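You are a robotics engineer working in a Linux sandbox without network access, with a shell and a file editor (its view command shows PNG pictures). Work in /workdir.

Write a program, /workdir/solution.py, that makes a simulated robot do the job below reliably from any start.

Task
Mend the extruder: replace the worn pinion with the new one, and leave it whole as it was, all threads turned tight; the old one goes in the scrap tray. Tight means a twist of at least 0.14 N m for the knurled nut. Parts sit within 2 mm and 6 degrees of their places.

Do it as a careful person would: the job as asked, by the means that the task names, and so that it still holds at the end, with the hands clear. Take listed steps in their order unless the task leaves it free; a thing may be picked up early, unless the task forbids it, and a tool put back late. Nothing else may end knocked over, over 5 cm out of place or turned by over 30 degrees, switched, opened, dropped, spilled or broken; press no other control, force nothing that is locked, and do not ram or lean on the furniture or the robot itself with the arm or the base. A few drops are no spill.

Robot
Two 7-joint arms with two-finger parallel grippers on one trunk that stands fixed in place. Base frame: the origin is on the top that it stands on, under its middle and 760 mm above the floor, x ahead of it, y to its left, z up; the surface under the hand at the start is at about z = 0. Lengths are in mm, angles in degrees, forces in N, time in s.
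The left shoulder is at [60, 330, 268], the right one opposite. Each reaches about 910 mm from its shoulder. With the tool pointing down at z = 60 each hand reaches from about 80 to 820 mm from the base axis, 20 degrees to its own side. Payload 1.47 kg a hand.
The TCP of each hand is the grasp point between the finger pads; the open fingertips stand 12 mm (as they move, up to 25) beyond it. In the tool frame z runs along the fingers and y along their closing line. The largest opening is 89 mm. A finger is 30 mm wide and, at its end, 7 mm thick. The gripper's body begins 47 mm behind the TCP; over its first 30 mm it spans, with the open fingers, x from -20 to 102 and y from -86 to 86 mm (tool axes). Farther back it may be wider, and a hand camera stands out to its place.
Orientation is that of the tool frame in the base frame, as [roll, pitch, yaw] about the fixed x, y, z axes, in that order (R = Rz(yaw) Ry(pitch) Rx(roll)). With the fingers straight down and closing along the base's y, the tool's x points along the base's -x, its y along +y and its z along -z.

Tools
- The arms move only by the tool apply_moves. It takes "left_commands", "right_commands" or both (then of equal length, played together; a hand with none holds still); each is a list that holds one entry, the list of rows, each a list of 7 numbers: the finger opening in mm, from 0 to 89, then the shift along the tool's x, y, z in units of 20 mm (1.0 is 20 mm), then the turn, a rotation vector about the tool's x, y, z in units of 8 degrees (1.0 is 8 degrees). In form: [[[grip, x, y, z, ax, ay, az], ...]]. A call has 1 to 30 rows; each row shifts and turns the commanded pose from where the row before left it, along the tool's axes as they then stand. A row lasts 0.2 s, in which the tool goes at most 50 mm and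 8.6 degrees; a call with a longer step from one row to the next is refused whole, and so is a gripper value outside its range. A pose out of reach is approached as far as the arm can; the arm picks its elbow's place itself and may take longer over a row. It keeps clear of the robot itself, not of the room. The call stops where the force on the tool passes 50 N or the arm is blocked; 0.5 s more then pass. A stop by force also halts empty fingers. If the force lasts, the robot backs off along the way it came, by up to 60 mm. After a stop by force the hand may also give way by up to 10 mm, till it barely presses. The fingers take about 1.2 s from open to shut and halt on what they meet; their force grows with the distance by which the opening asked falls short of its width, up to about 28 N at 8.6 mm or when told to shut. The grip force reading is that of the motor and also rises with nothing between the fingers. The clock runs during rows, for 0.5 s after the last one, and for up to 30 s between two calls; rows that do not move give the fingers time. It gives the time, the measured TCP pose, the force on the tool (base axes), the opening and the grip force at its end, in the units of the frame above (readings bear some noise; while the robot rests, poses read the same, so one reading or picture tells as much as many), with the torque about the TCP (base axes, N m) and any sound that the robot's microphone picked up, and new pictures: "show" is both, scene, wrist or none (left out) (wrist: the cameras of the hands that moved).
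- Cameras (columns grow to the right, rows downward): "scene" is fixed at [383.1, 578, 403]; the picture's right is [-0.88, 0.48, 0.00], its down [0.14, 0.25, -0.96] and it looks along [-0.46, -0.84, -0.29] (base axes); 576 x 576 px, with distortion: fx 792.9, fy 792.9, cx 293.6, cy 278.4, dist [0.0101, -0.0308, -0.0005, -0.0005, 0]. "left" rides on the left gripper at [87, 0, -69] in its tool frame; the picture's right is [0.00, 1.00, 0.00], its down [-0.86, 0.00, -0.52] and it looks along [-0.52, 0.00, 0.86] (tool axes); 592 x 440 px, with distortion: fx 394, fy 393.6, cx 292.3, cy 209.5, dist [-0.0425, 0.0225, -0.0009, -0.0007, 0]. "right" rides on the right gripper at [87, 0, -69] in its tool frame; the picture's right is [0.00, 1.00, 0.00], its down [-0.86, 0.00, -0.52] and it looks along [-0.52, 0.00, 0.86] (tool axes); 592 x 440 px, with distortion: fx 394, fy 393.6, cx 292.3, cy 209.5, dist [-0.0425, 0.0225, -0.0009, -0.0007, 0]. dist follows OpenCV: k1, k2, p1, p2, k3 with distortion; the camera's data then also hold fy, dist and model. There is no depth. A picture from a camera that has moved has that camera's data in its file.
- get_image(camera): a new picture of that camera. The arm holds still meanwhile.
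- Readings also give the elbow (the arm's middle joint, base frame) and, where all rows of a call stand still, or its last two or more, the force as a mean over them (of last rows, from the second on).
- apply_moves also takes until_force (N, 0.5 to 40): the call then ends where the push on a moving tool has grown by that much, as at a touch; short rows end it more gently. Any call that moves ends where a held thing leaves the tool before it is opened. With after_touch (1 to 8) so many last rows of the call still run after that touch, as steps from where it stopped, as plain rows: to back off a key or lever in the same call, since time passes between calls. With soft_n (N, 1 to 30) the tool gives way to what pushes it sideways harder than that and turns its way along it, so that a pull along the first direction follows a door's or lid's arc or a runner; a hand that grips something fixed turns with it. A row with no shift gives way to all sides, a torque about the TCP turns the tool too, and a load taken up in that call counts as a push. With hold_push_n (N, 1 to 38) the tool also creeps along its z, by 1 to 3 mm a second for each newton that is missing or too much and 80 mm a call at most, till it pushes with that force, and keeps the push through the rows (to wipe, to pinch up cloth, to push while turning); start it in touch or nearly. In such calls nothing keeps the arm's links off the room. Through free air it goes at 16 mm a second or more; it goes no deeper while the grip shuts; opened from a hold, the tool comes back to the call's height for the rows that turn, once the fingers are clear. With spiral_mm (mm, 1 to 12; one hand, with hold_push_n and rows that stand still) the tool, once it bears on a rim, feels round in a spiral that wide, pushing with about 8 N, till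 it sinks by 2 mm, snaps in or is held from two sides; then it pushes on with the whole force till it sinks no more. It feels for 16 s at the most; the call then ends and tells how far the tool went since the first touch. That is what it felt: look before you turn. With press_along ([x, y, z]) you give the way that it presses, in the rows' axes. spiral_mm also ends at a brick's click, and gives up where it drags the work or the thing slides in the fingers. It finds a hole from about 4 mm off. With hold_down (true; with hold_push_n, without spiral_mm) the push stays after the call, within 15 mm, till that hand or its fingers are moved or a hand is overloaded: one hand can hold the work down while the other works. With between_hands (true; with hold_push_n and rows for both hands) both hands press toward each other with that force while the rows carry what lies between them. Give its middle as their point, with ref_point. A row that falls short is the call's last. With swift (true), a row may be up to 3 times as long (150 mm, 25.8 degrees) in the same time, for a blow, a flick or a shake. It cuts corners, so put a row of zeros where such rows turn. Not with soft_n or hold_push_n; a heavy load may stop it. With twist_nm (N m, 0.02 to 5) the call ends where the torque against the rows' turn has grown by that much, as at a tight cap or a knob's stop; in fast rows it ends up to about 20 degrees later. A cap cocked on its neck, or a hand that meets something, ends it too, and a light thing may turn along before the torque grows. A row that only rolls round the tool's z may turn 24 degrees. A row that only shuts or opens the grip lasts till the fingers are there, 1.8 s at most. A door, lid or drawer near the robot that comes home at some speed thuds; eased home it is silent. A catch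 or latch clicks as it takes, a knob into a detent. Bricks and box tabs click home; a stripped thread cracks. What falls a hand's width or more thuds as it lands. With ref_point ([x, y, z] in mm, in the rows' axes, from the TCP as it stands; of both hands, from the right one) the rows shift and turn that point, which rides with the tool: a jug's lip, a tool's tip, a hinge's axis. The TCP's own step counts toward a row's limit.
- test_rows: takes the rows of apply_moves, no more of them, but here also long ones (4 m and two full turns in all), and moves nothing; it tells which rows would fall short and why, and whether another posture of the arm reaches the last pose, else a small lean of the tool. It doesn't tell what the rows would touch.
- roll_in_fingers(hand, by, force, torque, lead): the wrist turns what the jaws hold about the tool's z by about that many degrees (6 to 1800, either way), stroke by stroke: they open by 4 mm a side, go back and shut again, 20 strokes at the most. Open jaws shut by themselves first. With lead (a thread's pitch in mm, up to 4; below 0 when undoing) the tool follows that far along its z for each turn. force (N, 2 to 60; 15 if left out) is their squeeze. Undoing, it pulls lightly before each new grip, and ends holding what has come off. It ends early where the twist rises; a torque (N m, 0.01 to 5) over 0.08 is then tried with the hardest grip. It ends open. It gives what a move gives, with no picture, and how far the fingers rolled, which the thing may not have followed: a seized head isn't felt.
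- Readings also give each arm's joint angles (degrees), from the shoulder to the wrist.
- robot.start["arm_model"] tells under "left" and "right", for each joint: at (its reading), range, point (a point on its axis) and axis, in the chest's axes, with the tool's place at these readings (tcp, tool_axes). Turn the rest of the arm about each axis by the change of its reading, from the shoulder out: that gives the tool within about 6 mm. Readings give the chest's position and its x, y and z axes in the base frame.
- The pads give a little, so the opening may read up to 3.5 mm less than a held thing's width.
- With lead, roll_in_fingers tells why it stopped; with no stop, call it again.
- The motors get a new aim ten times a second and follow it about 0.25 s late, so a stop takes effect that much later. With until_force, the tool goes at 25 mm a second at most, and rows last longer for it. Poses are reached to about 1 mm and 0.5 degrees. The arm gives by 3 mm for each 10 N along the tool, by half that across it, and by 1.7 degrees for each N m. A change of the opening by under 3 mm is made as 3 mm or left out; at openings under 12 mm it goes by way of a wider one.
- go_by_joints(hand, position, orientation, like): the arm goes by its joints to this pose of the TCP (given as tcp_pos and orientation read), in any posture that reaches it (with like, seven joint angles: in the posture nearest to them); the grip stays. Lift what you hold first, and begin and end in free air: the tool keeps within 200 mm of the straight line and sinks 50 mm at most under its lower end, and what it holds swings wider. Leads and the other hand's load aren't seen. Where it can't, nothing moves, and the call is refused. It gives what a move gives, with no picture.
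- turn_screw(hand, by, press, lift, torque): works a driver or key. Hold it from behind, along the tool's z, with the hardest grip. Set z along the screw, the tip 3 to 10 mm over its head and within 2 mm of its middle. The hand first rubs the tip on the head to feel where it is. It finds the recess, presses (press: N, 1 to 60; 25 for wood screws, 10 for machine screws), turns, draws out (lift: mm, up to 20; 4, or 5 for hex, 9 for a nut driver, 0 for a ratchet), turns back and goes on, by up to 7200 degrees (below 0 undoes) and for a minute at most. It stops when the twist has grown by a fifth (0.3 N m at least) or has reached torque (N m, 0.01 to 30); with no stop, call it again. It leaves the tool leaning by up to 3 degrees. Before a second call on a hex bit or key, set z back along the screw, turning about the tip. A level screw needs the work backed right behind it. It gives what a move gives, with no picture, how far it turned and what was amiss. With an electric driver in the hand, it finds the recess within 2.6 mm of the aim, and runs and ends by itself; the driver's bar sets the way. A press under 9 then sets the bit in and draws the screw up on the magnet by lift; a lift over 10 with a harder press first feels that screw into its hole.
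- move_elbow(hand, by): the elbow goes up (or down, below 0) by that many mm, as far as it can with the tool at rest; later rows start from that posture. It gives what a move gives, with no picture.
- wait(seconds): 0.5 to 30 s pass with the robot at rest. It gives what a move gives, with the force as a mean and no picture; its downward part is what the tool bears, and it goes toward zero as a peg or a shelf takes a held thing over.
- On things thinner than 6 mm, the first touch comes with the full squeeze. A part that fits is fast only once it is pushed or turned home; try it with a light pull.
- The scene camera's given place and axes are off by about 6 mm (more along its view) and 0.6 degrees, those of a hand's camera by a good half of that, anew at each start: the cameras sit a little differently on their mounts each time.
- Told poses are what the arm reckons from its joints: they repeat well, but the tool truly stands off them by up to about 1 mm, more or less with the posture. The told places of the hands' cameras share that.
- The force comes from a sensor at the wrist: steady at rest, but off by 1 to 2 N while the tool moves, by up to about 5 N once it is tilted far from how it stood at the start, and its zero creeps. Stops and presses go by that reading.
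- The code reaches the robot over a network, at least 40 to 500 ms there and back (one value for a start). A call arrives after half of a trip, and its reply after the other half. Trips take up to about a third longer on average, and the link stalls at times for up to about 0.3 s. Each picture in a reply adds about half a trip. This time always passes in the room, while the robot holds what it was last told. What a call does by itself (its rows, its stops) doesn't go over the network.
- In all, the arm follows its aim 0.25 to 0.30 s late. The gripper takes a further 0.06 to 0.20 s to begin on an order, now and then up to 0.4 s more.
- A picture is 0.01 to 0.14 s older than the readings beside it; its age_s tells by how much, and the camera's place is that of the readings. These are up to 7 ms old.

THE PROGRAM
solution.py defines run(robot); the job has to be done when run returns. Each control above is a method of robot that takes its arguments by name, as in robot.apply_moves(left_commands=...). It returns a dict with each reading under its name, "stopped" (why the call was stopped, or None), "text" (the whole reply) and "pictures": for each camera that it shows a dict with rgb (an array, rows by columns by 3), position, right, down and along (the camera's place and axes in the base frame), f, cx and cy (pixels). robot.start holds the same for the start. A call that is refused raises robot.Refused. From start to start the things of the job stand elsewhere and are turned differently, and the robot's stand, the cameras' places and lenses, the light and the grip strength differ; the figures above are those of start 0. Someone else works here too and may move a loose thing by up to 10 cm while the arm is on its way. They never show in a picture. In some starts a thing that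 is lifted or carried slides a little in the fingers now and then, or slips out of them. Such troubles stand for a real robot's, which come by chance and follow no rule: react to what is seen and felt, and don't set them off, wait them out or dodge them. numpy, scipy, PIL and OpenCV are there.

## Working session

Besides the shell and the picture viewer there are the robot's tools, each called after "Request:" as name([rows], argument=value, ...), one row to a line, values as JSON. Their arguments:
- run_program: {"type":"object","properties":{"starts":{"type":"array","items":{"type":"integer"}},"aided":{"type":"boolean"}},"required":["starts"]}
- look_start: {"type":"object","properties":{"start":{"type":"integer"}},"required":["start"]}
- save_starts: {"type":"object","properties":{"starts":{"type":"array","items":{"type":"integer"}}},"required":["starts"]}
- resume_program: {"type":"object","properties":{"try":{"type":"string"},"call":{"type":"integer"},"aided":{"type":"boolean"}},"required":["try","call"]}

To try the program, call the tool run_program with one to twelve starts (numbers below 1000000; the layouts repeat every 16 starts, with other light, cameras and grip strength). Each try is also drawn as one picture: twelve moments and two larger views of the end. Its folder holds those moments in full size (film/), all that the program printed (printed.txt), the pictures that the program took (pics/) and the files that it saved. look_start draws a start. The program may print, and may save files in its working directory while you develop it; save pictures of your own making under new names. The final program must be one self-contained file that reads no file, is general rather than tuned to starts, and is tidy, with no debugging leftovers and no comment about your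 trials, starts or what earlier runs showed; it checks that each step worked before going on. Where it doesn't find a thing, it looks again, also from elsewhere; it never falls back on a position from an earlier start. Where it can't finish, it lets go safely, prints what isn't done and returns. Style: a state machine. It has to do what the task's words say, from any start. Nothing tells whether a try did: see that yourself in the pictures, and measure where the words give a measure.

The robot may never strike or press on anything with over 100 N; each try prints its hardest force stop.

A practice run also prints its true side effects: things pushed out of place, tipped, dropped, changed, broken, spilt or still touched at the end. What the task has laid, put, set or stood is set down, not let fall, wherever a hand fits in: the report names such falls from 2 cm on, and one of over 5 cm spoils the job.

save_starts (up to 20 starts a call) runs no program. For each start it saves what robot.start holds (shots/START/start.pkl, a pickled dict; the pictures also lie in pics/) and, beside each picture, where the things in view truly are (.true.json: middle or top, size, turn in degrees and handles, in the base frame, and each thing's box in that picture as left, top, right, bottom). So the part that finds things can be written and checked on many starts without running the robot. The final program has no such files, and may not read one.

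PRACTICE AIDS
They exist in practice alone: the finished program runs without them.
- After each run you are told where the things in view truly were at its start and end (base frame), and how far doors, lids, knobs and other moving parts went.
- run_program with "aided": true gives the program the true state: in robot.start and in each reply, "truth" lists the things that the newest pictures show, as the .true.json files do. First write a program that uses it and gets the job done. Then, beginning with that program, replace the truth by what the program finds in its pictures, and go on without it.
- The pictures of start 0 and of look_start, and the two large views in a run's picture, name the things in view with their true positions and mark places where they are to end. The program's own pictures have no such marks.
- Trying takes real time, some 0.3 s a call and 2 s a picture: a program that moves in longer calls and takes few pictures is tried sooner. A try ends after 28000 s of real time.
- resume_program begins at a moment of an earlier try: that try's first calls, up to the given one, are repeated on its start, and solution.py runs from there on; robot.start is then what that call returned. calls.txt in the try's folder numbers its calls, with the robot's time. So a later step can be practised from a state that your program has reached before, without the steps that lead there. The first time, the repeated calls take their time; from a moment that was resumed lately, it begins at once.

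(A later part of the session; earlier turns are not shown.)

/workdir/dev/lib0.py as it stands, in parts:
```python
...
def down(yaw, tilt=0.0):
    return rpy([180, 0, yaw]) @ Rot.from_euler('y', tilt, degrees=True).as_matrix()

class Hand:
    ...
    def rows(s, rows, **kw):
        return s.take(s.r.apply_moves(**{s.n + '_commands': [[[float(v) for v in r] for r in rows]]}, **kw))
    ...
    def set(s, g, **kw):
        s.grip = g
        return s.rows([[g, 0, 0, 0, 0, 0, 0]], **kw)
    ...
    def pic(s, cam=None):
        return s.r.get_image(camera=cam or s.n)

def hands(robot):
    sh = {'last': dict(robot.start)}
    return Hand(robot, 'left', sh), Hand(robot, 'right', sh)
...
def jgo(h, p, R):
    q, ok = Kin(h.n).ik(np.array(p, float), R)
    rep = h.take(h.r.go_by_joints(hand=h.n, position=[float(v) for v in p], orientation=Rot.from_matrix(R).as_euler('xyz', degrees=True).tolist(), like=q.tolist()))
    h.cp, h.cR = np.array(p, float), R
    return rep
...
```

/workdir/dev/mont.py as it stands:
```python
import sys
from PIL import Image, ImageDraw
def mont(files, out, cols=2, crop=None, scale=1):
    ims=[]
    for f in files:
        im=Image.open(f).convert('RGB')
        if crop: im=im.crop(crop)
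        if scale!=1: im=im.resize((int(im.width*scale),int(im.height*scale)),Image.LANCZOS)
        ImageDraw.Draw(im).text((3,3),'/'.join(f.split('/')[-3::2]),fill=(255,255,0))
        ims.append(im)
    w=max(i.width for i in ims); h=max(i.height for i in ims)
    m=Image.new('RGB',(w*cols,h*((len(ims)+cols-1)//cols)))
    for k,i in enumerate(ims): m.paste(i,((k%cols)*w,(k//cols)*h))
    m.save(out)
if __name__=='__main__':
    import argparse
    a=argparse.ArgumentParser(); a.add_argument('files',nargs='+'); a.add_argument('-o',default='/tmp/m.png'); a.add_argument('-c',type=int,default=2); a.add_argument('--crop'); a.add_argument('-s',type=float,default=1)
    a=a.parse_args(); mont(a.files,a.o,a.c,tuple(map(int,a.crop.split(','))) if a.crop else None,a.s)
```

View /tmp/m.png

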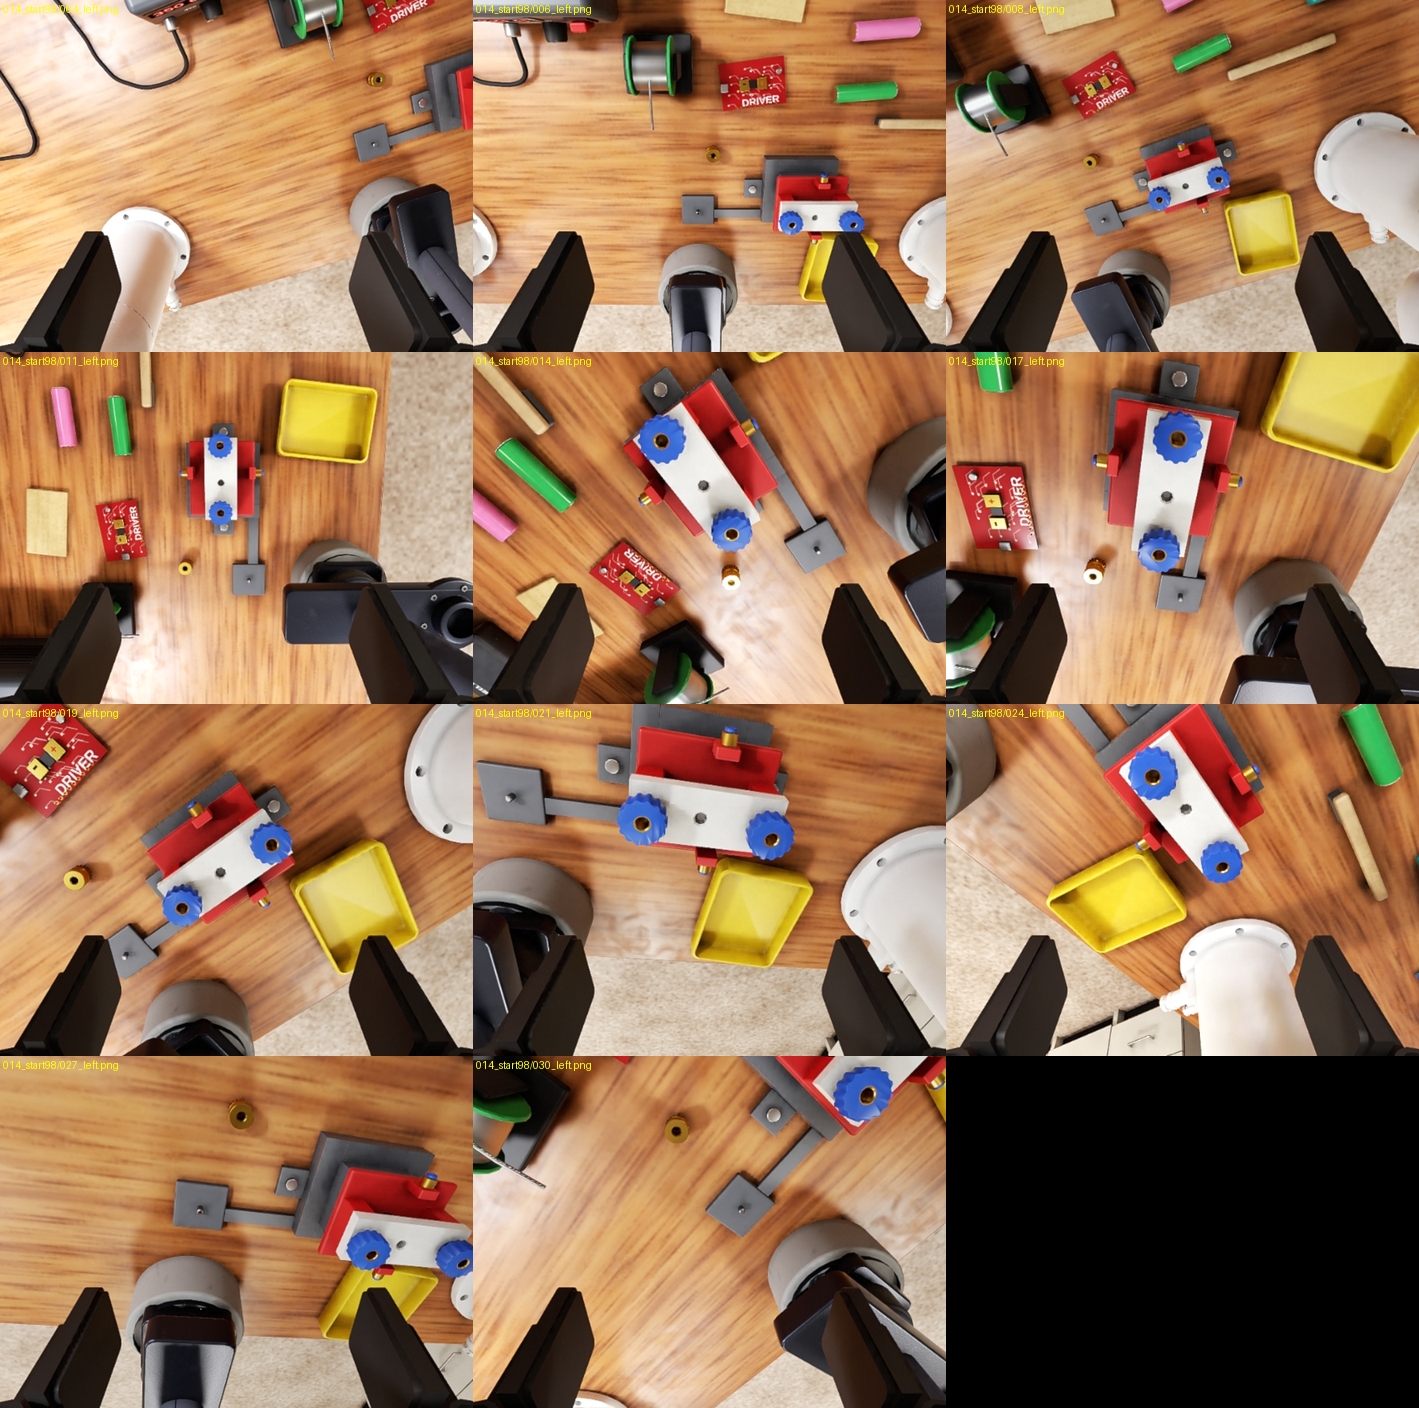

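```bash
cd /workdir; cat > /tmp/a.py <<'E'
import pickle, numpy as np,sys
sys.path.insert(0,'dev')
from lib0 import *
for s in (98,99,102):
    V=pickle.load(open(f'runs/014_start{s}/views.pkl','rb'))
    for v in V:
        print(s,v['tag'],v['hand'],v['p'],Rot.from_matrix(v['R']).as_euler('xyz',degrees=True),v['J'])
    print([ (t['name'],t['centre']) for t in V[5]['truth'] if 'cover' in t['name']])
E
python3 /tmp/a.py; python3 dev/mont.py runs/014_start99/film/*.png -c 4 -s 0.5; ls runs/014_start99/film
```

```text
98 s0 left [183.6 154.3 294.9] [179.9 -12.  -19.8] [61.2, -64.4, 1.6, 153.5, -6.6, 81.9, 42.6]
98 s1 left [216.2 -11.  267.3] [180.   -9.9   0.1] [54.1, -23.3, 14.4, 133.9, -3.8, 65.1, 69.2]
98 s2 left [ 167.4 -127.6  280.5] [-179.7  -14.9  -20.1] [57.5, -7.6, 23.8, 118.4, -11.5, 62.0, 66.1]
98 s3 left [119.1 -74.8 273.7] [-179.8  -22.1  -90.3] [77.8, -29.0, 2.2, 144.1, 6.9, 43.3, -14.3]
98 c0 left [142.1 -97.6 159.1] [-178.6   -4.7 -125.4] [80.4, -4.1, -2.3, 134.8, 3.3, 45.2, -49.4]
98 c1 left [123.8 -99.6 150.3] [178.   -4.4 -80.3] [78.6, -3.6, 2.2, 135.9, 3.1, 43.3, -1.7]
98 c2 left [ 119.1 -112.6  161.6] [175.4 -13.4 -34.3] [74.5, -6.7, 10.1, 140.0, -10.7, 34.9, 58.0]
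98 c3 left [ 102.9 -123.   152.3] [175.7   2.3   9.4] [72.3, 0.0, 11.6, 131.5, 2.9, 44.2, 91.3]
98 c4 left [ 112.7 -138.2  163.7] [178.4   4.6  54.6] [71.1, 1.8, 11.8, 127.2, 2.1, 46.6, 136.1]
98 p0 left [135.2 -10.5 152.6] [175.6   2.2   9.5] [67.7, -20.8, 8.6, 151.8, 8.0, 44.8, 80.0]
98 p1 left [142.5   7.8 151.9] [175.9  -2.7 -50.6] [77.7, -24.1, -3.5, 154.7, 1.7, 45.2, 22.6]
[('extruder cover', [132.0, -123.0, 72.0])]
99 s0 left [183.8 154.3 294.4] [-179.8  -12.   -19.9] [61.4, -64.2, 1.6, 153.5, -6.8, 82.0, 42.7]
99 s1 left [216.4 -10.5 266.3] [-179.9   -9.8    0. ] [54.1, -23.3, 14.4, 134.0, -3.8, 65.1, 69.0]
99 s2 left [ 166.6 -128.1  281. ] [180. -15. -20.] [57.5, -7.7, 23.8, 118.6, -11.4, 61.7, 66.2]
99 s3 left [119.1 -75.  273.8] [-179.7  -22.1  -90.1] [78.1, -29.0, 2.1, 144.1, 6.5, 43.2, -13.9]
99 c0 left [149.6  -4.8 149.8] [-180.    -0.2 -135. ] [81.5, -17.8, -6.6, 148.8, -2.4, 48.8, -58.1]
99 c1 left [131.5  -3.1 139.8] [180.   -0.1 -89.8] [77.4, -17.7, 0.4, 150.6, 0.2, 47.0, -12.1]
99 c2 left [124.5 -16.3 149.3] [179.8 -12.3 -44.7] [67.6, -24.0, 15.7, 156.7, -1.7, 36.6, 39.2]
99 c3 left [107.  -23.3 139.8] [179.9  -0.2   0.3] [62.9, -15.4, 19.6, 147.7, 6.7, 46.9, 77.6]
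99 c4 left [114.3 -41.2 149.6] [180.   -0.2  45. ] [55.3, -13.1, 26.1, 143.1, 7.3, 49.0, 120.9]
99 p0 right [120.3 128.2 188.2] [179.8  -0.1   0.2] [70.1, 1.2, 12.5, 122.4, -0.5, 56.6, 82.7]
99 p1 right [120.8 127.8 188.5] [179.9  -0.1   0.2] [70.1, 1.0, 12.4, 122.5, -0.4, 56.5, 82.6]
[('extruder cover', [132.0, -23.0, 72.0])]
102 s0 left [183.3 154.6 294. ] [179.8 -11.8 -19.9] [61.3, -64.5, 1.4, 153.6, -6.5, 81.9, 42.5]
102 s1 left [216.4 -10.4 266.8] [180.   -9.7   0.1] [53.6, -23.5, 14.7, 134.0, -3.5, 65.0, 68.8]
102 s2 left [ 168.5 -126.6  281.5] [179.9 -15.  -20.1] [57.0, -8.1, 24.0, 118.9, -11.1, 61.5, 65.6]
102 s3 left [120.4 -74.7 273.4] [-179.7  -22.1  -90.2] [77.6, -29.0, 2.2, 144.1, 6.9, 43.3, -14.6]
102 c0 left [149.4  -5.4 149.8] [ 179.9    0.1 -135. ] [83.3, -17.6, -8.2, 148.4, -3.3, 49.2, -57.3]
102 c1 left [131.9  -3.3 139.9] [-179.9    0.2  -90. ] [76.9, -17.5, 1.0, 150.4, 0.3, 47.3, -12.4]
102 c2 left [124.7 -16.3 149.9] [-179.8  -12.2  -44.9] [69.1, -23.6, 14.2, 156.3, -3.2, 37.2, 40.1]
102 c3 left [106.5 -23.3 139.9] [-179.9   -0.1    0.1] [62.3, -15.4, 20.2, 147.6, 7.0, 47.1, 77.1]
102 c4 left [113.8 -40.9 150.1] [180.   -0.1  45.1] [54.7, -13.4, 26.7, 143.3, 7.8, 49.0, 120.8]
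102 p0 right [ 77.4 109.  172. ] [180.   -0.1  -0.1] [72.1, -1.9, 15.5, 128.8, 0.5, 53.1, 87.4]
102 p1 right [ 78.4  92.6 172. ] [-179.9   -0.1   60.3] [72.5, -5.2, 14.8, 132.2, 1.8, 52.7, 25.9]
[('extruder cover', [132.0, -23.0, 72.0])]
00_0s.png
01_8s.png
02_8s.png
03_15s.png
04_22s.png
05_22s.png
06_27s.png
07_27s.png
08_34s.png
09_39s.png
10_39s.png
11_40s.png
```

View /workdir/runs/014_start99/film.png

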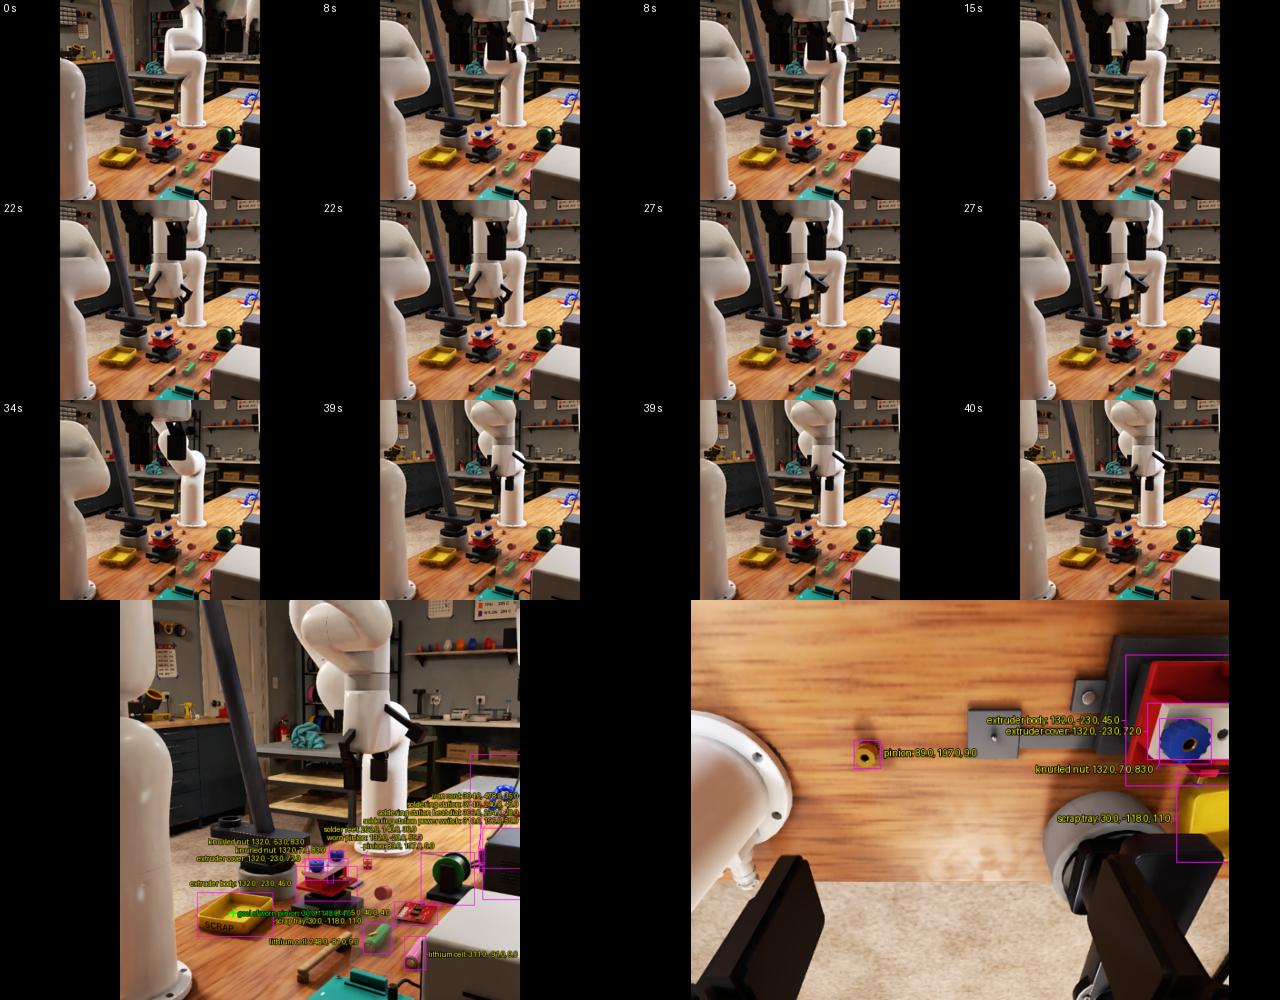

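```bash
cd /workdir; cat > dev/e10.py <<'E'
def test(h, pts, grip=30):
    p0, R0 = h.cp, h.cR; rows = []
    for p, R in pts:
        p = np.array(p, float)
        rv = Rot.from_matrix(R0.T @ R).as_rotvec()
        rows.append([grip, *(R0.T @ (p - p0) / 20), *(np.degrees(rv) / 8)])
        p0, R0 = p, R
    rep = h.r.test_rows(**{h.n + '_commands': [[[float(v) for v in r] for r in rows]]})
    return rep
def run(robot):
    L, R = hands(robot)
    jgo(R, [340, -370, 330], down(0))
    jgo(L, [160, 0, 250], down(-90))
    L.set(30)
    rep = test(L, [((132, -153, 200), down(-90)), ((132, -153, 103), down(-90))]); print(rep)
    for yaw in (-250, -210, -180, -150, -120, -60, -30, 0, 30, 60, 90):
        rep = test(L, [((160, -50, 200), down((yaw - 90) / 2)), ((160, -50, 200), down(yaw)), ((132, -153, 103), down(yaw))]); print(yaw, rep['text'][:400])
    jgo(L, [340, 370, 330], down(0))
    jgo(R, [160, 0, 250], down(90))
    R.set(30)
    for yaw in (-90, -45, 0, 45, 90, 135, 180, 225):
        rep = test(R, [((160, 50, 200), down((yaw + 90) / 2)), ((160, 50, 200), down(yaw)), ((89, 197, 33), down(yaw))]); print(yaw, rep['text'][:400])
E
cat dev/lib0.py dev/e10.py > solution.py
```

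```text
(no output)
```

Request:
run_program(starts=[98])

```text
start 98: the program ran to its end; ended at 19 s after 26 calls; force stops 0; side effects: none; picture: runs/015_start98/film.png
truly, at the start (base frame, mm): idler roller middle [132.0, -136.0, 58.0], turned -90.0 degrees; pinion middle [178.0, -18.0, 9.0], turned -119.0 degrees; extruder cover middle [132.0, -123.0, 72.0], turned -90.0 degrees; knurled nut middle [132.0, -93.0, 83.0], turned -90.0 degrees; knurled nut middle [132.0, -153.0, 83.0], turned -90.0 degrees; worn pinion middle [132.0, -120.0, 59.0], turned -90.0 degrees; scrap top [18.0, -184.0, 4.0], turned -96.0 degrees; bench power supply power switch middle [398.0, -400.0, 64.0], turned to -12.0 degrees (shut -12.0, open 12.0); bench power supply volts dial middle [394.0, -338.0, 62.0], turned to 0.0 degrees (shut 0.0, open 270.0); bench power supply middle [481.0, -360.0, 75.0], turned -90.0 degrees; test cradle clamp middle [300.0, -293.0, 87.0], turned to 105.0 degrees (shut 0.0, open 105.0); red banana plug middle [343.0, -380.0, 33.0], turned -90.0 degrees; small monitor power switch middle [565.0, 45.0, 109.0], turned to -12.0 degrees (shut -12.0, open 12.0); black banana plug middle [343.0, -340.0, 33.0], turned -90.0 degrees; red test lead middle [361.0, -421.0, 15.0]; plywood tag middle [345.0, -70.0, 3.0], turned -96.0 degrees
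truly, at the end (base frame, mm): idler roller middle [132.0, -136.0, 58.0], turned -90.0 degrees; pinion middle [178.0, -18.0, 9.0], turned -119.0 degrees; extruder cover middle [132.0, -123.0, 72.0], turned -90.0 degrees; knurled nut middle [132.0, -93.0, 83.0], turned -90.0 degrees; knurled nut middle [132.0, -153.0, 83.0], turned -90.0 degrees; worn pinion middle [132.0, -120.0, 59.0], turned -90.0 degrees; scrap top [18.0, -184.0, 4.0], turned -96.0 degrees; extruder body middle [132.0, -123.0, 45.0], turned -90.0 degrees; solder reel middle [262.0, 40.0, 36.0], turned -90.0 degrees; soldering station power switch middle [310.0, 96.0, 59.0], turned to -12.0 degrees (shut -12.0, open 12.0); driver board middle [255.0, -60.0, 4.0], turned -82.0 degrees; small monitor middle [565.0, 255.0, 160.0], turned -90.0 degrees; iron cord middle [304.0, 378.0, 35.0]; soldering station heat dial middle [306.0, 134.0, 28.0], turned to 0.0 degrees (shut 0.0, open 180.0); lithium cell middle [248.0, -181.0, 9.0], turned -85.0 degrees; plywood tag middle [345.0, -70.0, 3.0], turned -96.0 degrees
truly, parts that move: bench power supply power switch turns from -12 (shut) to 12 (open) degrees: -12 at the start, -12 to -12 on the way, -12 at the end; bench power supply volts dial turns from 0 (shut) to 270 (open) degrees: 0 at the start, 0 to 0 on the way, 0 at the end; test cradle clamp turns from 0 (shut) to 105 (open) degrees: 105 at the start, 105 to 105 on the way, 105 at the end; small monitor power switch turns from -12 (shut) to 12 (open) degrees: -12 at the start, -12 to -12 on the way, -12 at the end; soldering station power switch turns from -12 (shut) to 12 (open) degrees: -12 at the start, -12 to -12 on the way, -12 at the end; charger front sprung contact slides from 0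 (shut) to 7 (open) mm: -0 at the start, -0 to -0 on the way, -0 at the end; soldering station heat dial turns from 0 (shut) to 180 (open) degrees: 0 at the start, 0 to 0 on the way, 0 at the end
rt by 19.0 mm and 0.0 degrees; another posture of the arm reaches the last pose)', 'left hand would fall short': 'row 1, 2 (row 1: the arm would meet the other arm; short by 19.0 mm and 0.0 degrees; another posture of the arm reaches the last pose)', 'pictures': {}}
-250 every row is in reach
-210 every row is in reach
-180 every row is in reach
-150 every row is in reach
-120 every row is in reach
-60 every row is in reach
-30 every row is in reach
0 every row is in reach
30 every row is in reach
60 every row is in reach
90 every row is in reach
-90 right hand would fall short: row 3 (row 3: the arm would meet the other arm; short by 57.0 mm and 0.0 degrees; no clear posture reaches the last pose from here; it does with the tool turned by [11.0, 11.0, 0.0] degrees about the base axes)
-45 right hand would fall short: row 3 (row 3: the arm would meet the other arm; short by 57.0 mm and 0.0 degrees; no clear posture reaches the last pose from here; it does with the tool turned by [11.0, -11.0, 0.0] degrees about the base axes)
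0 right hand would fall short: row 3 (row 3: the arm would meet the other arm; short by 74.0 mm and 0.0 degrees; no clear posture reaches the last pose from here; it does with the tool turned by [15.0, 0.0, 0.0] degrees about the base axes)
45 right hand would fall short: row 3 (row 3: the arm would meet the other arm; short by 73.0 mm and 0.0 degrees; no clear posture reaches the last pose from here; it does with the tool turned by [11.0, 11.0, 0.0] degrees about the base axes)
90 right hand would fall short: row 3 (row 3: the arm would meet the other arm; short by 57.0 mm and 0.0 degrees; no clear posture reaches the last pose from here; it does with the tool turned by [21.0, 21.0, 0.0] degrees about the base axes)
135 right hand would fall short: row 3 (row 3: the arm would meet the other arm; short by 57.0 mm and 0.0 degrees; no clear posture reaches the last pose from here; it does with the tool turned by [11.0, 11.0, 0.0] degrees about the base axes)
180 right hand would fall short: row 3 (row 3: the arm would meet the other arm; short by 57.0 mm and 0.0 degrees; no clear posture reaches the last pose from here; it does with the tool turned by [0.0, 15.0, 0.0] degrees about the base axes)
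225 right hand would fall short: row 3 (row 3: the arm would meet the other arm; short by 57.0 mm and 0.0 degrees; no clear posture reaches the last pose from here; it does with the tool turned by [11.0, 11.0, 0.0] degrees about the base axes)
```

```bash
cd /workdir
cat > dev/ds.py <<'E'
import pickle, glob, numpy as np, cv2
from PIL import Image
np.set_printoptions(precision=2, suppress=True, linewidth=160)
def load():
    D={}
    for f in sorted(glob.glob('/workdir/runs/01[34]_start*/views.pkl')):
        D[int(f.split('start')[1].split('/')[0])]=pickle.load(open(f,'rb'))
    return D
def proj(pic,P):
    R=np.array([pic['right'],pic['down'],pic['along']]).T
    K=np.array([[pic['f'],0,pic['cx']],[0,pic['fy'],pic['cy']],[0,0,1]])
    Q=(np.atleast_2d(P).astype(float)-np.array(pic['position']))@R
    return cv2.projectPoints(Q,np.zeros(3),np.zeros(3),K,np.array(pic['dist'],float))[0][:,0]
def tr(V,name):
    for v in V[::-1]:
        for t in v['truth']:
            if t['name']==name: return t
E
cat > /tmp/a.py <<'E'
import sys; sys.path.insert(0,'/workdir/dev')
from ds import *
D=load()
print(D[10][0]['pic'].keys())
rows=[]
for s,V in D.items():
    row=[]
    for v in V:
        t=[t for t in v['truth'] if t['name']=='pinion']
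        if not t: continue
        u,w=proj(v['pic'],t[0]['centre'])[0]
        d=np.linalg.norm(np.array(t[0]['centre'])-v['pic']['position']); r=394*22/d
        M=np.array([[2*r/110,0,u-r],[0,2*r/110,w-r]])
        c=cv2.warpAffine(v['pic']['rgb'],M,(110,110),flags=cv2.WARP_INVERSE_MAP|cv2.INTER_CUBIC)
        cv2.putText(c,f"{s}{v['tag']}",(0,10),0,.4,(0,255,255)); row.append(c)
    row+= [np.zeros((110,110,3),np.uint8)]*(11-len(row)); rows.append(np.hstack(row))
Image.fromarray(np.vstack(rows)).save('/tmp/m.png')
E
python3 /tmp/a.py
```

```text
dict_keys(['position', 'right', 'down', 'along', 'f', 'cx', 'cy', 'fy', 'dist', 'model', 'age_s', 'rgb'])
```

View /tmp/m.png

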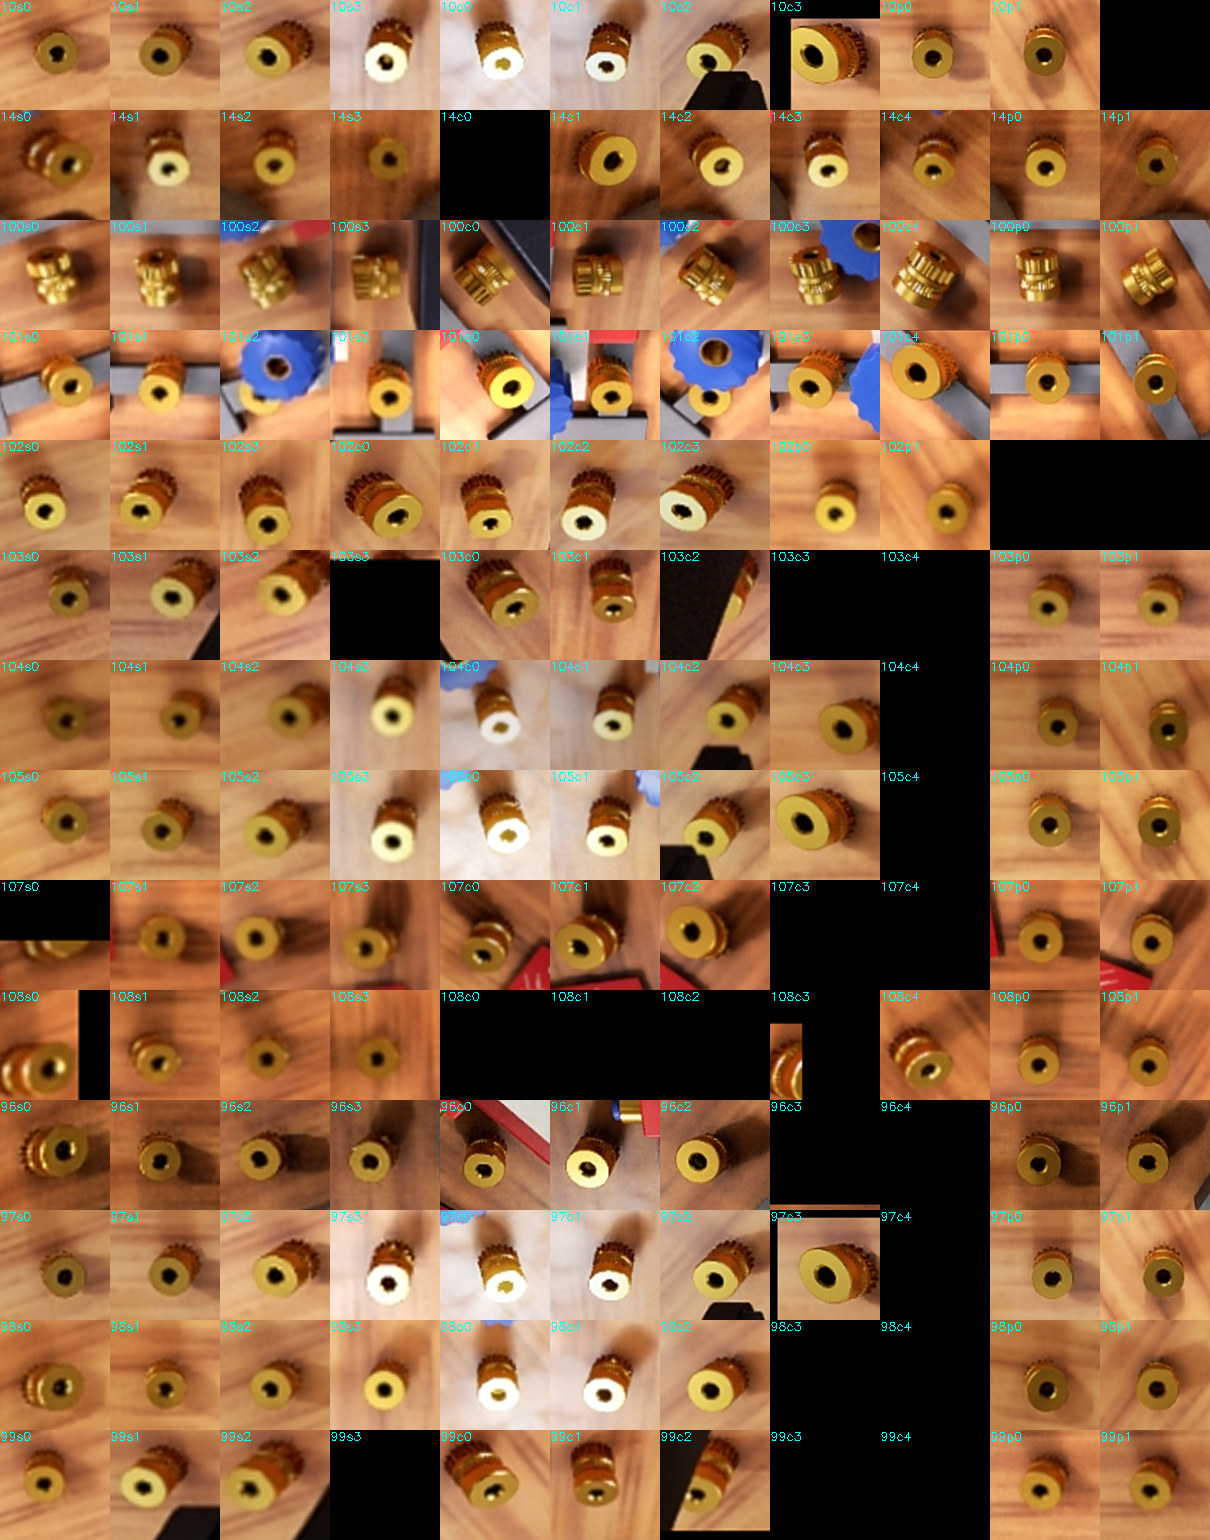

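```bash
cd /workdir; cat > /tmp/a.py <<'E'
import sys; sys.path.insert(0,'/workdir/dev')
from ds import *
D=load()
rows=[]
for s,V in D.items():
    row=[]
    for v in V[:4]:
        rgb=v['pic']['rgb']
        f=cv2.GaussianBlur(rgb.astype(np.float32),(0,0),1.0)
        R,G,B=f[...,0],f[...,1],f[...,2]
        hue=np.degrees(np.arctan2(np.sqrt(3)*(G-B),2*R-G-B)); sat=(f.max(2)-f.min(2))/(f.max(2)+1)
        m=(hue>10)&(hue<45)&(sat>.3)
        h0=np.median(hue[m]); s0=np.median(sat[m])
        t=[t for t in v['truth'] if t['name']=='pinion']
        if t:
            c=np.array(t[0]['centre'])+[0,0,8]
            u,w=proj(v['pic'],c)[0]; u=int(u);w=int(w)
            sl=(slice(max(w-12,0),w+13),slice(max(u-12,0),u+13))
            if hue[sl].size:
              hh=hue[sl][(sat[sl]>.15)&(hue[sl]<75)]
              print(s,v['tag'],'wood %.1f p99.5 %.1f sat %.2f'%(h0,np.percentile(hue[m],97),s0),'pin hue p85 %.1f'%np.percentile(hh,85), end=' | ')
        o=np.clip((hue-h0)/20*128+100,0,255).astype(np.uint8); o[sat<.2]=0
        row.append(cv2.resize(o,None,fx=.6,fy=.6,interpolation=cv2.INTER_AREA))
    print()
    rows.append(np.hstack(row))
Image.fromarray(np.vstack([rows[i] for i in (1,2,3,6,9)])).save('/tmp/m.png')
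E
python3 /tmp/a.py
```

```text
10 s0 wood 26.6 p99.5 34.2 sat 0.49 pin hue p85 37.2 | 10 s1 wood 24.2 p99.5 33.8 sat 0.56 pin hue p85 37.9 | 10 s2 wood 22.9 p99.5 32.4 sat 0.57 pin hue p85 43.0 | 10 s3 wood 23.5 p99.5 34.4 sat 0.58 pin hue p85 41.1 | 
14 s0 wood 27.3 p99.5 34.3 sat 0.54 pin hue p85 33.5 | 14 s1 wood 25.6 p99.5 34.4 sat 0.62 pin hue p85 44.8 | 14 s2 wood 24.8 p99.5 37.8 sat 0.63 pin hue p85 39.9 | 14 s3 wood 25.3 p99.5 37.1 sat 0.64 pin hue p85 33.9 | 
100 s0 wood 25.6 p99.5 32.5 sat 0.50 pin hue p85 39.9 | 100 s1 wood 24.6 p99.5 34.9 sat 0.59 pin hue p85 39.8 | 100 s2 wood 22.8 p99.5 35.7 sat 0.58 pin hue p85 36.4 | 100 s3 wood 23.7 p99.5 36.7 sat 0.61 pin hue p85 34.1 | 
101 s0 wood 26.0 p99.5 36.7 sat 0.48 pin hue p85 39.5 | 101 s1 wood 23.9 p99.5 35.6 sat 0.59 pin hue p85 43.5 | 101 s2 wood 22.4 p99.5 33.3 sat 0.59 pin hue p85 36.5 | 101 s3 wood 23.5 p99.5 38.2 sat 0.61 pin hue p85 41.3 | 
102 s0 wood 27.6 p99.5 35.5 sat 0.52 pin hue p85 46.3 | 102 s1 wood 25.6 p99.5 36.5 sat 0.60 pin hue p85 40.9 | 102 s3 wood 24.7 p99.5 39.3 sat 0.63 pin hue p85 41.0 | 
103 s0 wood 22.7 p99.5 30.6 sat 0.53 pin hue p85 35.0 | 103 s1 wood 21.3 p99.5 33.1 sat 0.62 pin hue p85 43.2 | 103 s2 wood 20.5 p99.5 36.9 sat 0.61 pin hue p85 38.3 | 
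104 s0 wood 26.1 p99.5 33.3 sat 0.55 pin hue p85 34.7 | 104 s1 wood 24.0 p99.5 35.9 sat 0.64 pin hue p85 34.9 | 104 s2 wood 23.4 p99.5 39.5 sat 0.64 pin hue p85 36.5 | 104 s3 wood 23.6 p99.5 39.6 sat 0.66 pin hue p85 47.7 | 
105 s0 wood 29.3 p99.5 36.6 sat 0.49 pin hue p85 37.9 | 105 s1 wood 26.6 p99.5 35.9 sat 0.58 pin hue p85 39.4 | 105 s2 wood 25.1 p99.5 34.7 sat 0.58 pin hue p85 44.3 | 105 s3 wood 25.5 p99.5 33.9 sat 0.60 pin hue p85 52.5 | 
107 s0 wood 27.0 p99.5 33.8 sat 0.52 pin hue p85 34.3 | 107 s1 wood 23.9 p99.5 34.9 sat 0.61 pin hue p85 34.1 | 107 s2 wood 22.4 p99.5 37.0 sat 0.61 pin hue p85 38.0 | 107 s3 wood 22.8 p99.5 40.0 sat 0.63 pin hue p85 36.4 | 
108 s0 wood 24.5 p99.5 39.2 sat 0.54 pin hue p85 33.7 | 108 s1 wood 23.1 p99.5 35.6 sat 0.63 pin hue p85 34.4 | 108 s2 wood 22.6 p99.5 34.0 sat 0.63 pin hue p85 33.5 | 108 s3 wood 22.7 p99.5 34.8 sat 0.65 pin hue p85 33.4 | 
96 s0 wood 27.5 p99.5 34.4 sat 0.54 pin hue p85 35.9 | 96 s1 wood 25.1 p99.5 34.1 sat 0.63 pin hue p85 35.8 | 96 s2 wood 24.4 p99.5 41.3 sat 0.62 pin hue p85 37.6 | 96 s3 wood 24.4 p99.5 41.7 sat 0.65 pin hue p85 40.4 | 
97 s0 wood 27.9 p99.5 35.8 sat 0.48 pin hue p85 37.0 | 97 s1 wood 25.1 p99.5 34.7 sat 0.56 pin hue p85 38.8 | 97 s2 wood 23.5 p99.5 33.1 sat 0.56 pin hue p85 43.0 | 97 s3 wood 24.0 p99.5 33.6 sat 0.57 pin hue p85 30.8 | 
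98 s0 wood 29.6 p99.5 36.3 sat 0.51 pin hue p85 35.9 | 98 s1 wood 27.6 p99.5 35.2 sat 0.56 pin hue p85 35.6 | 98 s2 wood 25.3 p99.5 35.7 sat 0.58 pin hue p85 40.7 | 98 s3 wood 25.5 p99.5 39.3 sat 0.61 pin hue p85 46.5 | 
99 s0 wood 25.4 p99.5 33.8 sat 0.54 pin hue p85 36.5 | 99 s1 wood 23.8 p99.5 35.0 sat 0.63 pin hue p85 46.2 | 99 s2 wood 22.8 p99.5 36.7 sat 0.63 pin hue p85 40.8 | 
```

View /tmp/m.png

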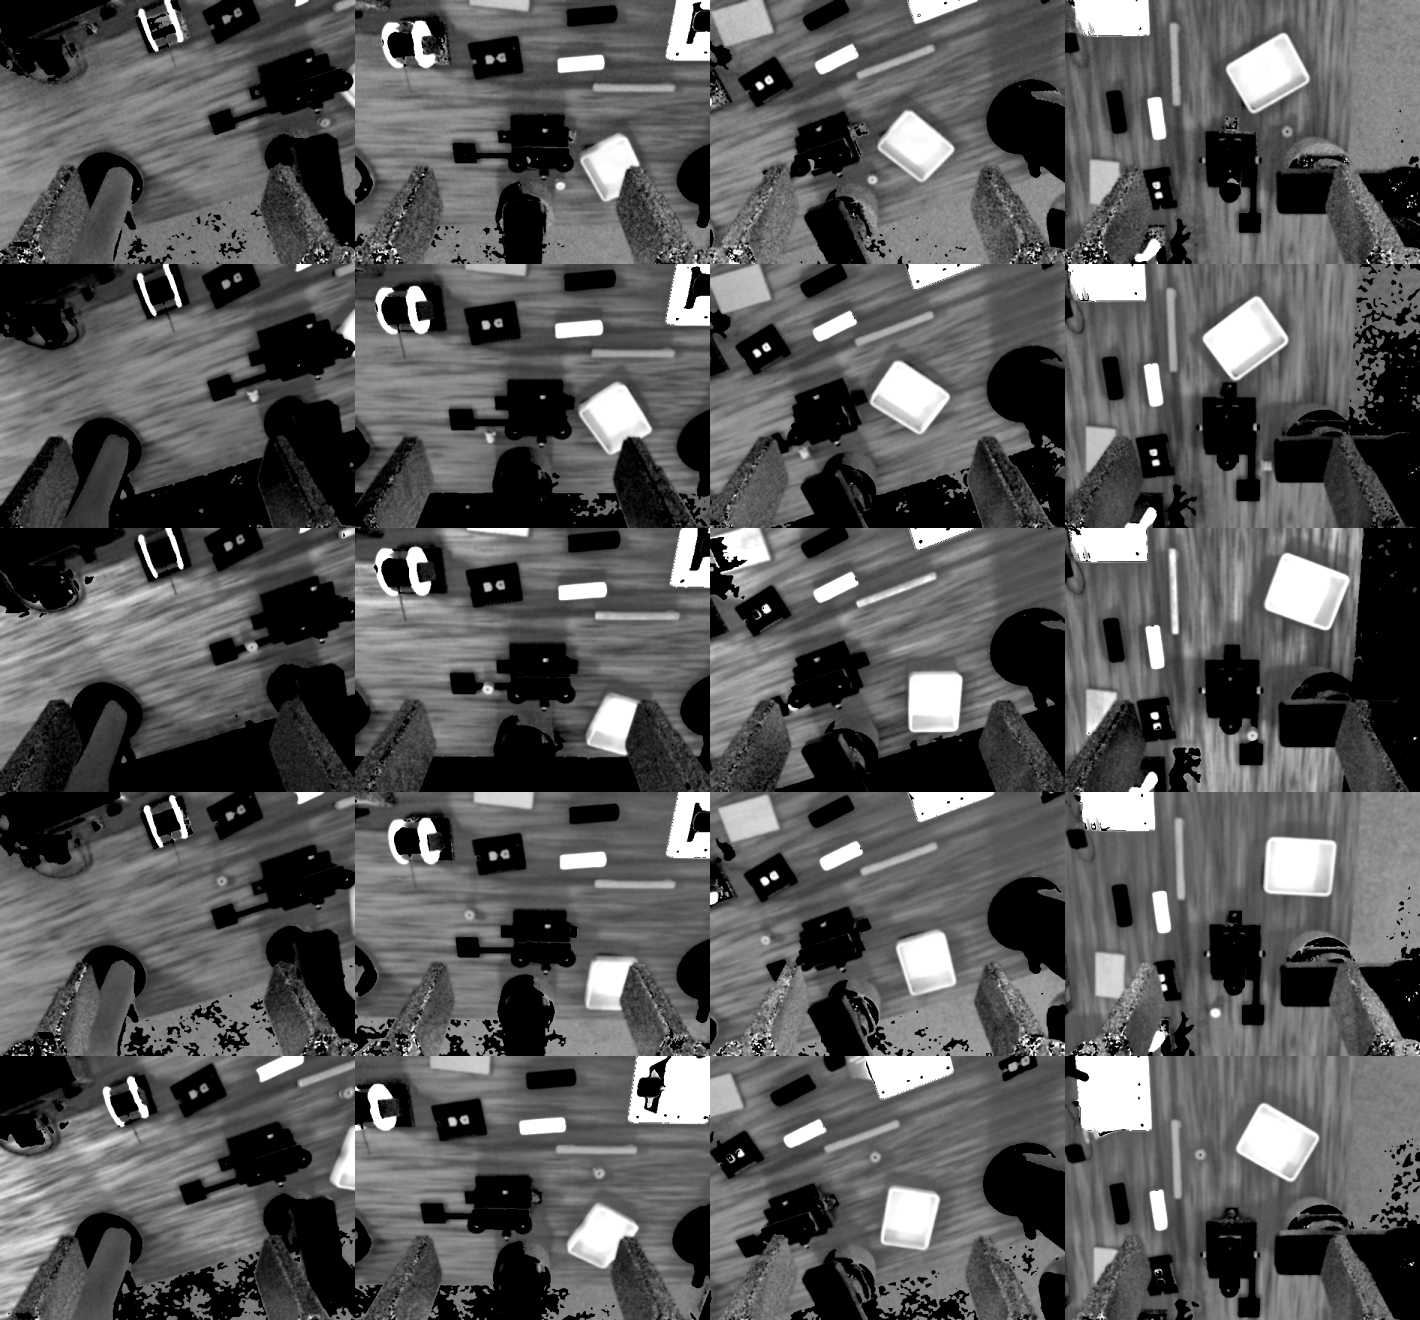

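```bash
cd /workdir; cat > dev/e11.py <<'E'
import re
def test(h, cur, pts, grip=30):
    rows = []; p0 = h.cp; R0 = h.cR; y0, t0 = cur
    for p, yaw, tilt in pts:
        p = np.array(p, float); n = int(max(1, np.ceil(abs(yaw - y0) / 60))); a = p0.copy()
        for i in range(1, n + 1):
            R = down(y0 + (yaw - y0) * i / n, t0 + (tilt - t0) * i / n); q = a + (p - a) * i / n
            rows.append([grip, *(R0.T @ (q - p0) / 20), *(np.degrees(Rot.from_matrix(R0.T @ R).as_rotvec()) / 8)])
            p0, R0 = q, R
        y0, t0 = yaw, tilt
    t = h.r.test_rows(**{h.n + '_commands': [[[float(v) for v in r] for r in rows]]})['text']
    if 'every row' in t: return 'ok'
    why = re.search(r'\(row (\d+): ([^;]*); short by ([\d.]+) mm', t)
    if not why: return t
    k = why.group(2); SEEN.setdefault(k, chr(65 + len(SEEN)))
    return f"{SEEN[k]}{int(why.group(1)) - len(rows)}:{float(why.group(3)):.0f}" + ('*' if 'another posture' in t else '')
SEEN = {}
def run(robot):
    L, R = hands(robot)
    for k, park in enumerate(((340, -370, 330), (300, -580, 330), (100, -720, 330))):
        jgo(R, park, down(np.degrees(np.arctan2(park[1] + 330, park[0] - 60))))
        if k == 0: jgo(L, [170, -20, 220], down(-90)); L.set(30)
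        print('park', park)
        for z in (103, 150, 200): print(' nut z', z, [test(L, (-90, 0), [((170, -20, z), y, 0), ((132, -153, z), y, 0)]) for y in (-135, -90, -45, 0, 45, 90)])
        for p in ((18, -184), (50, -201), (129, -201)):
            for t in (0, 20): print(' tray', p, t, [test(L, (-90, 0), [((150, -60, 130), y, t), ((*p, 130), y, t), ((*p, 37), y, t)]) for y in (-225, -180, -135, -90, -45, 0, 45, 90)])
    for p in ((89, 197), (53, 137), (95, 189), (171, 100)):
        for t in (0, 15, 30, 45): print('pin', p, t, [test(L, (-90, 0), [((170, 20, 150), y, t), ((*p, 130), y, t), ((*p, 25), y, t)]) for y in (-250, -225, -200, 0, 30, 60, 80)])
    for p in ((74, 54), (47, -60), (20, 40)):
        for t in (0, 25): print('post', p, t, [test(L, (-90, 0), [((170, 20, 150), y, t), ((*p, 130), y, t), ((*p, 30), y, t)]) for y in (-225, -180, -135, -90, -45, 0, 45, 80)])
    print(SEEN)
E
cat dev/lib0.py dev/e11.py > solution.py
```

```text
(no output)
```

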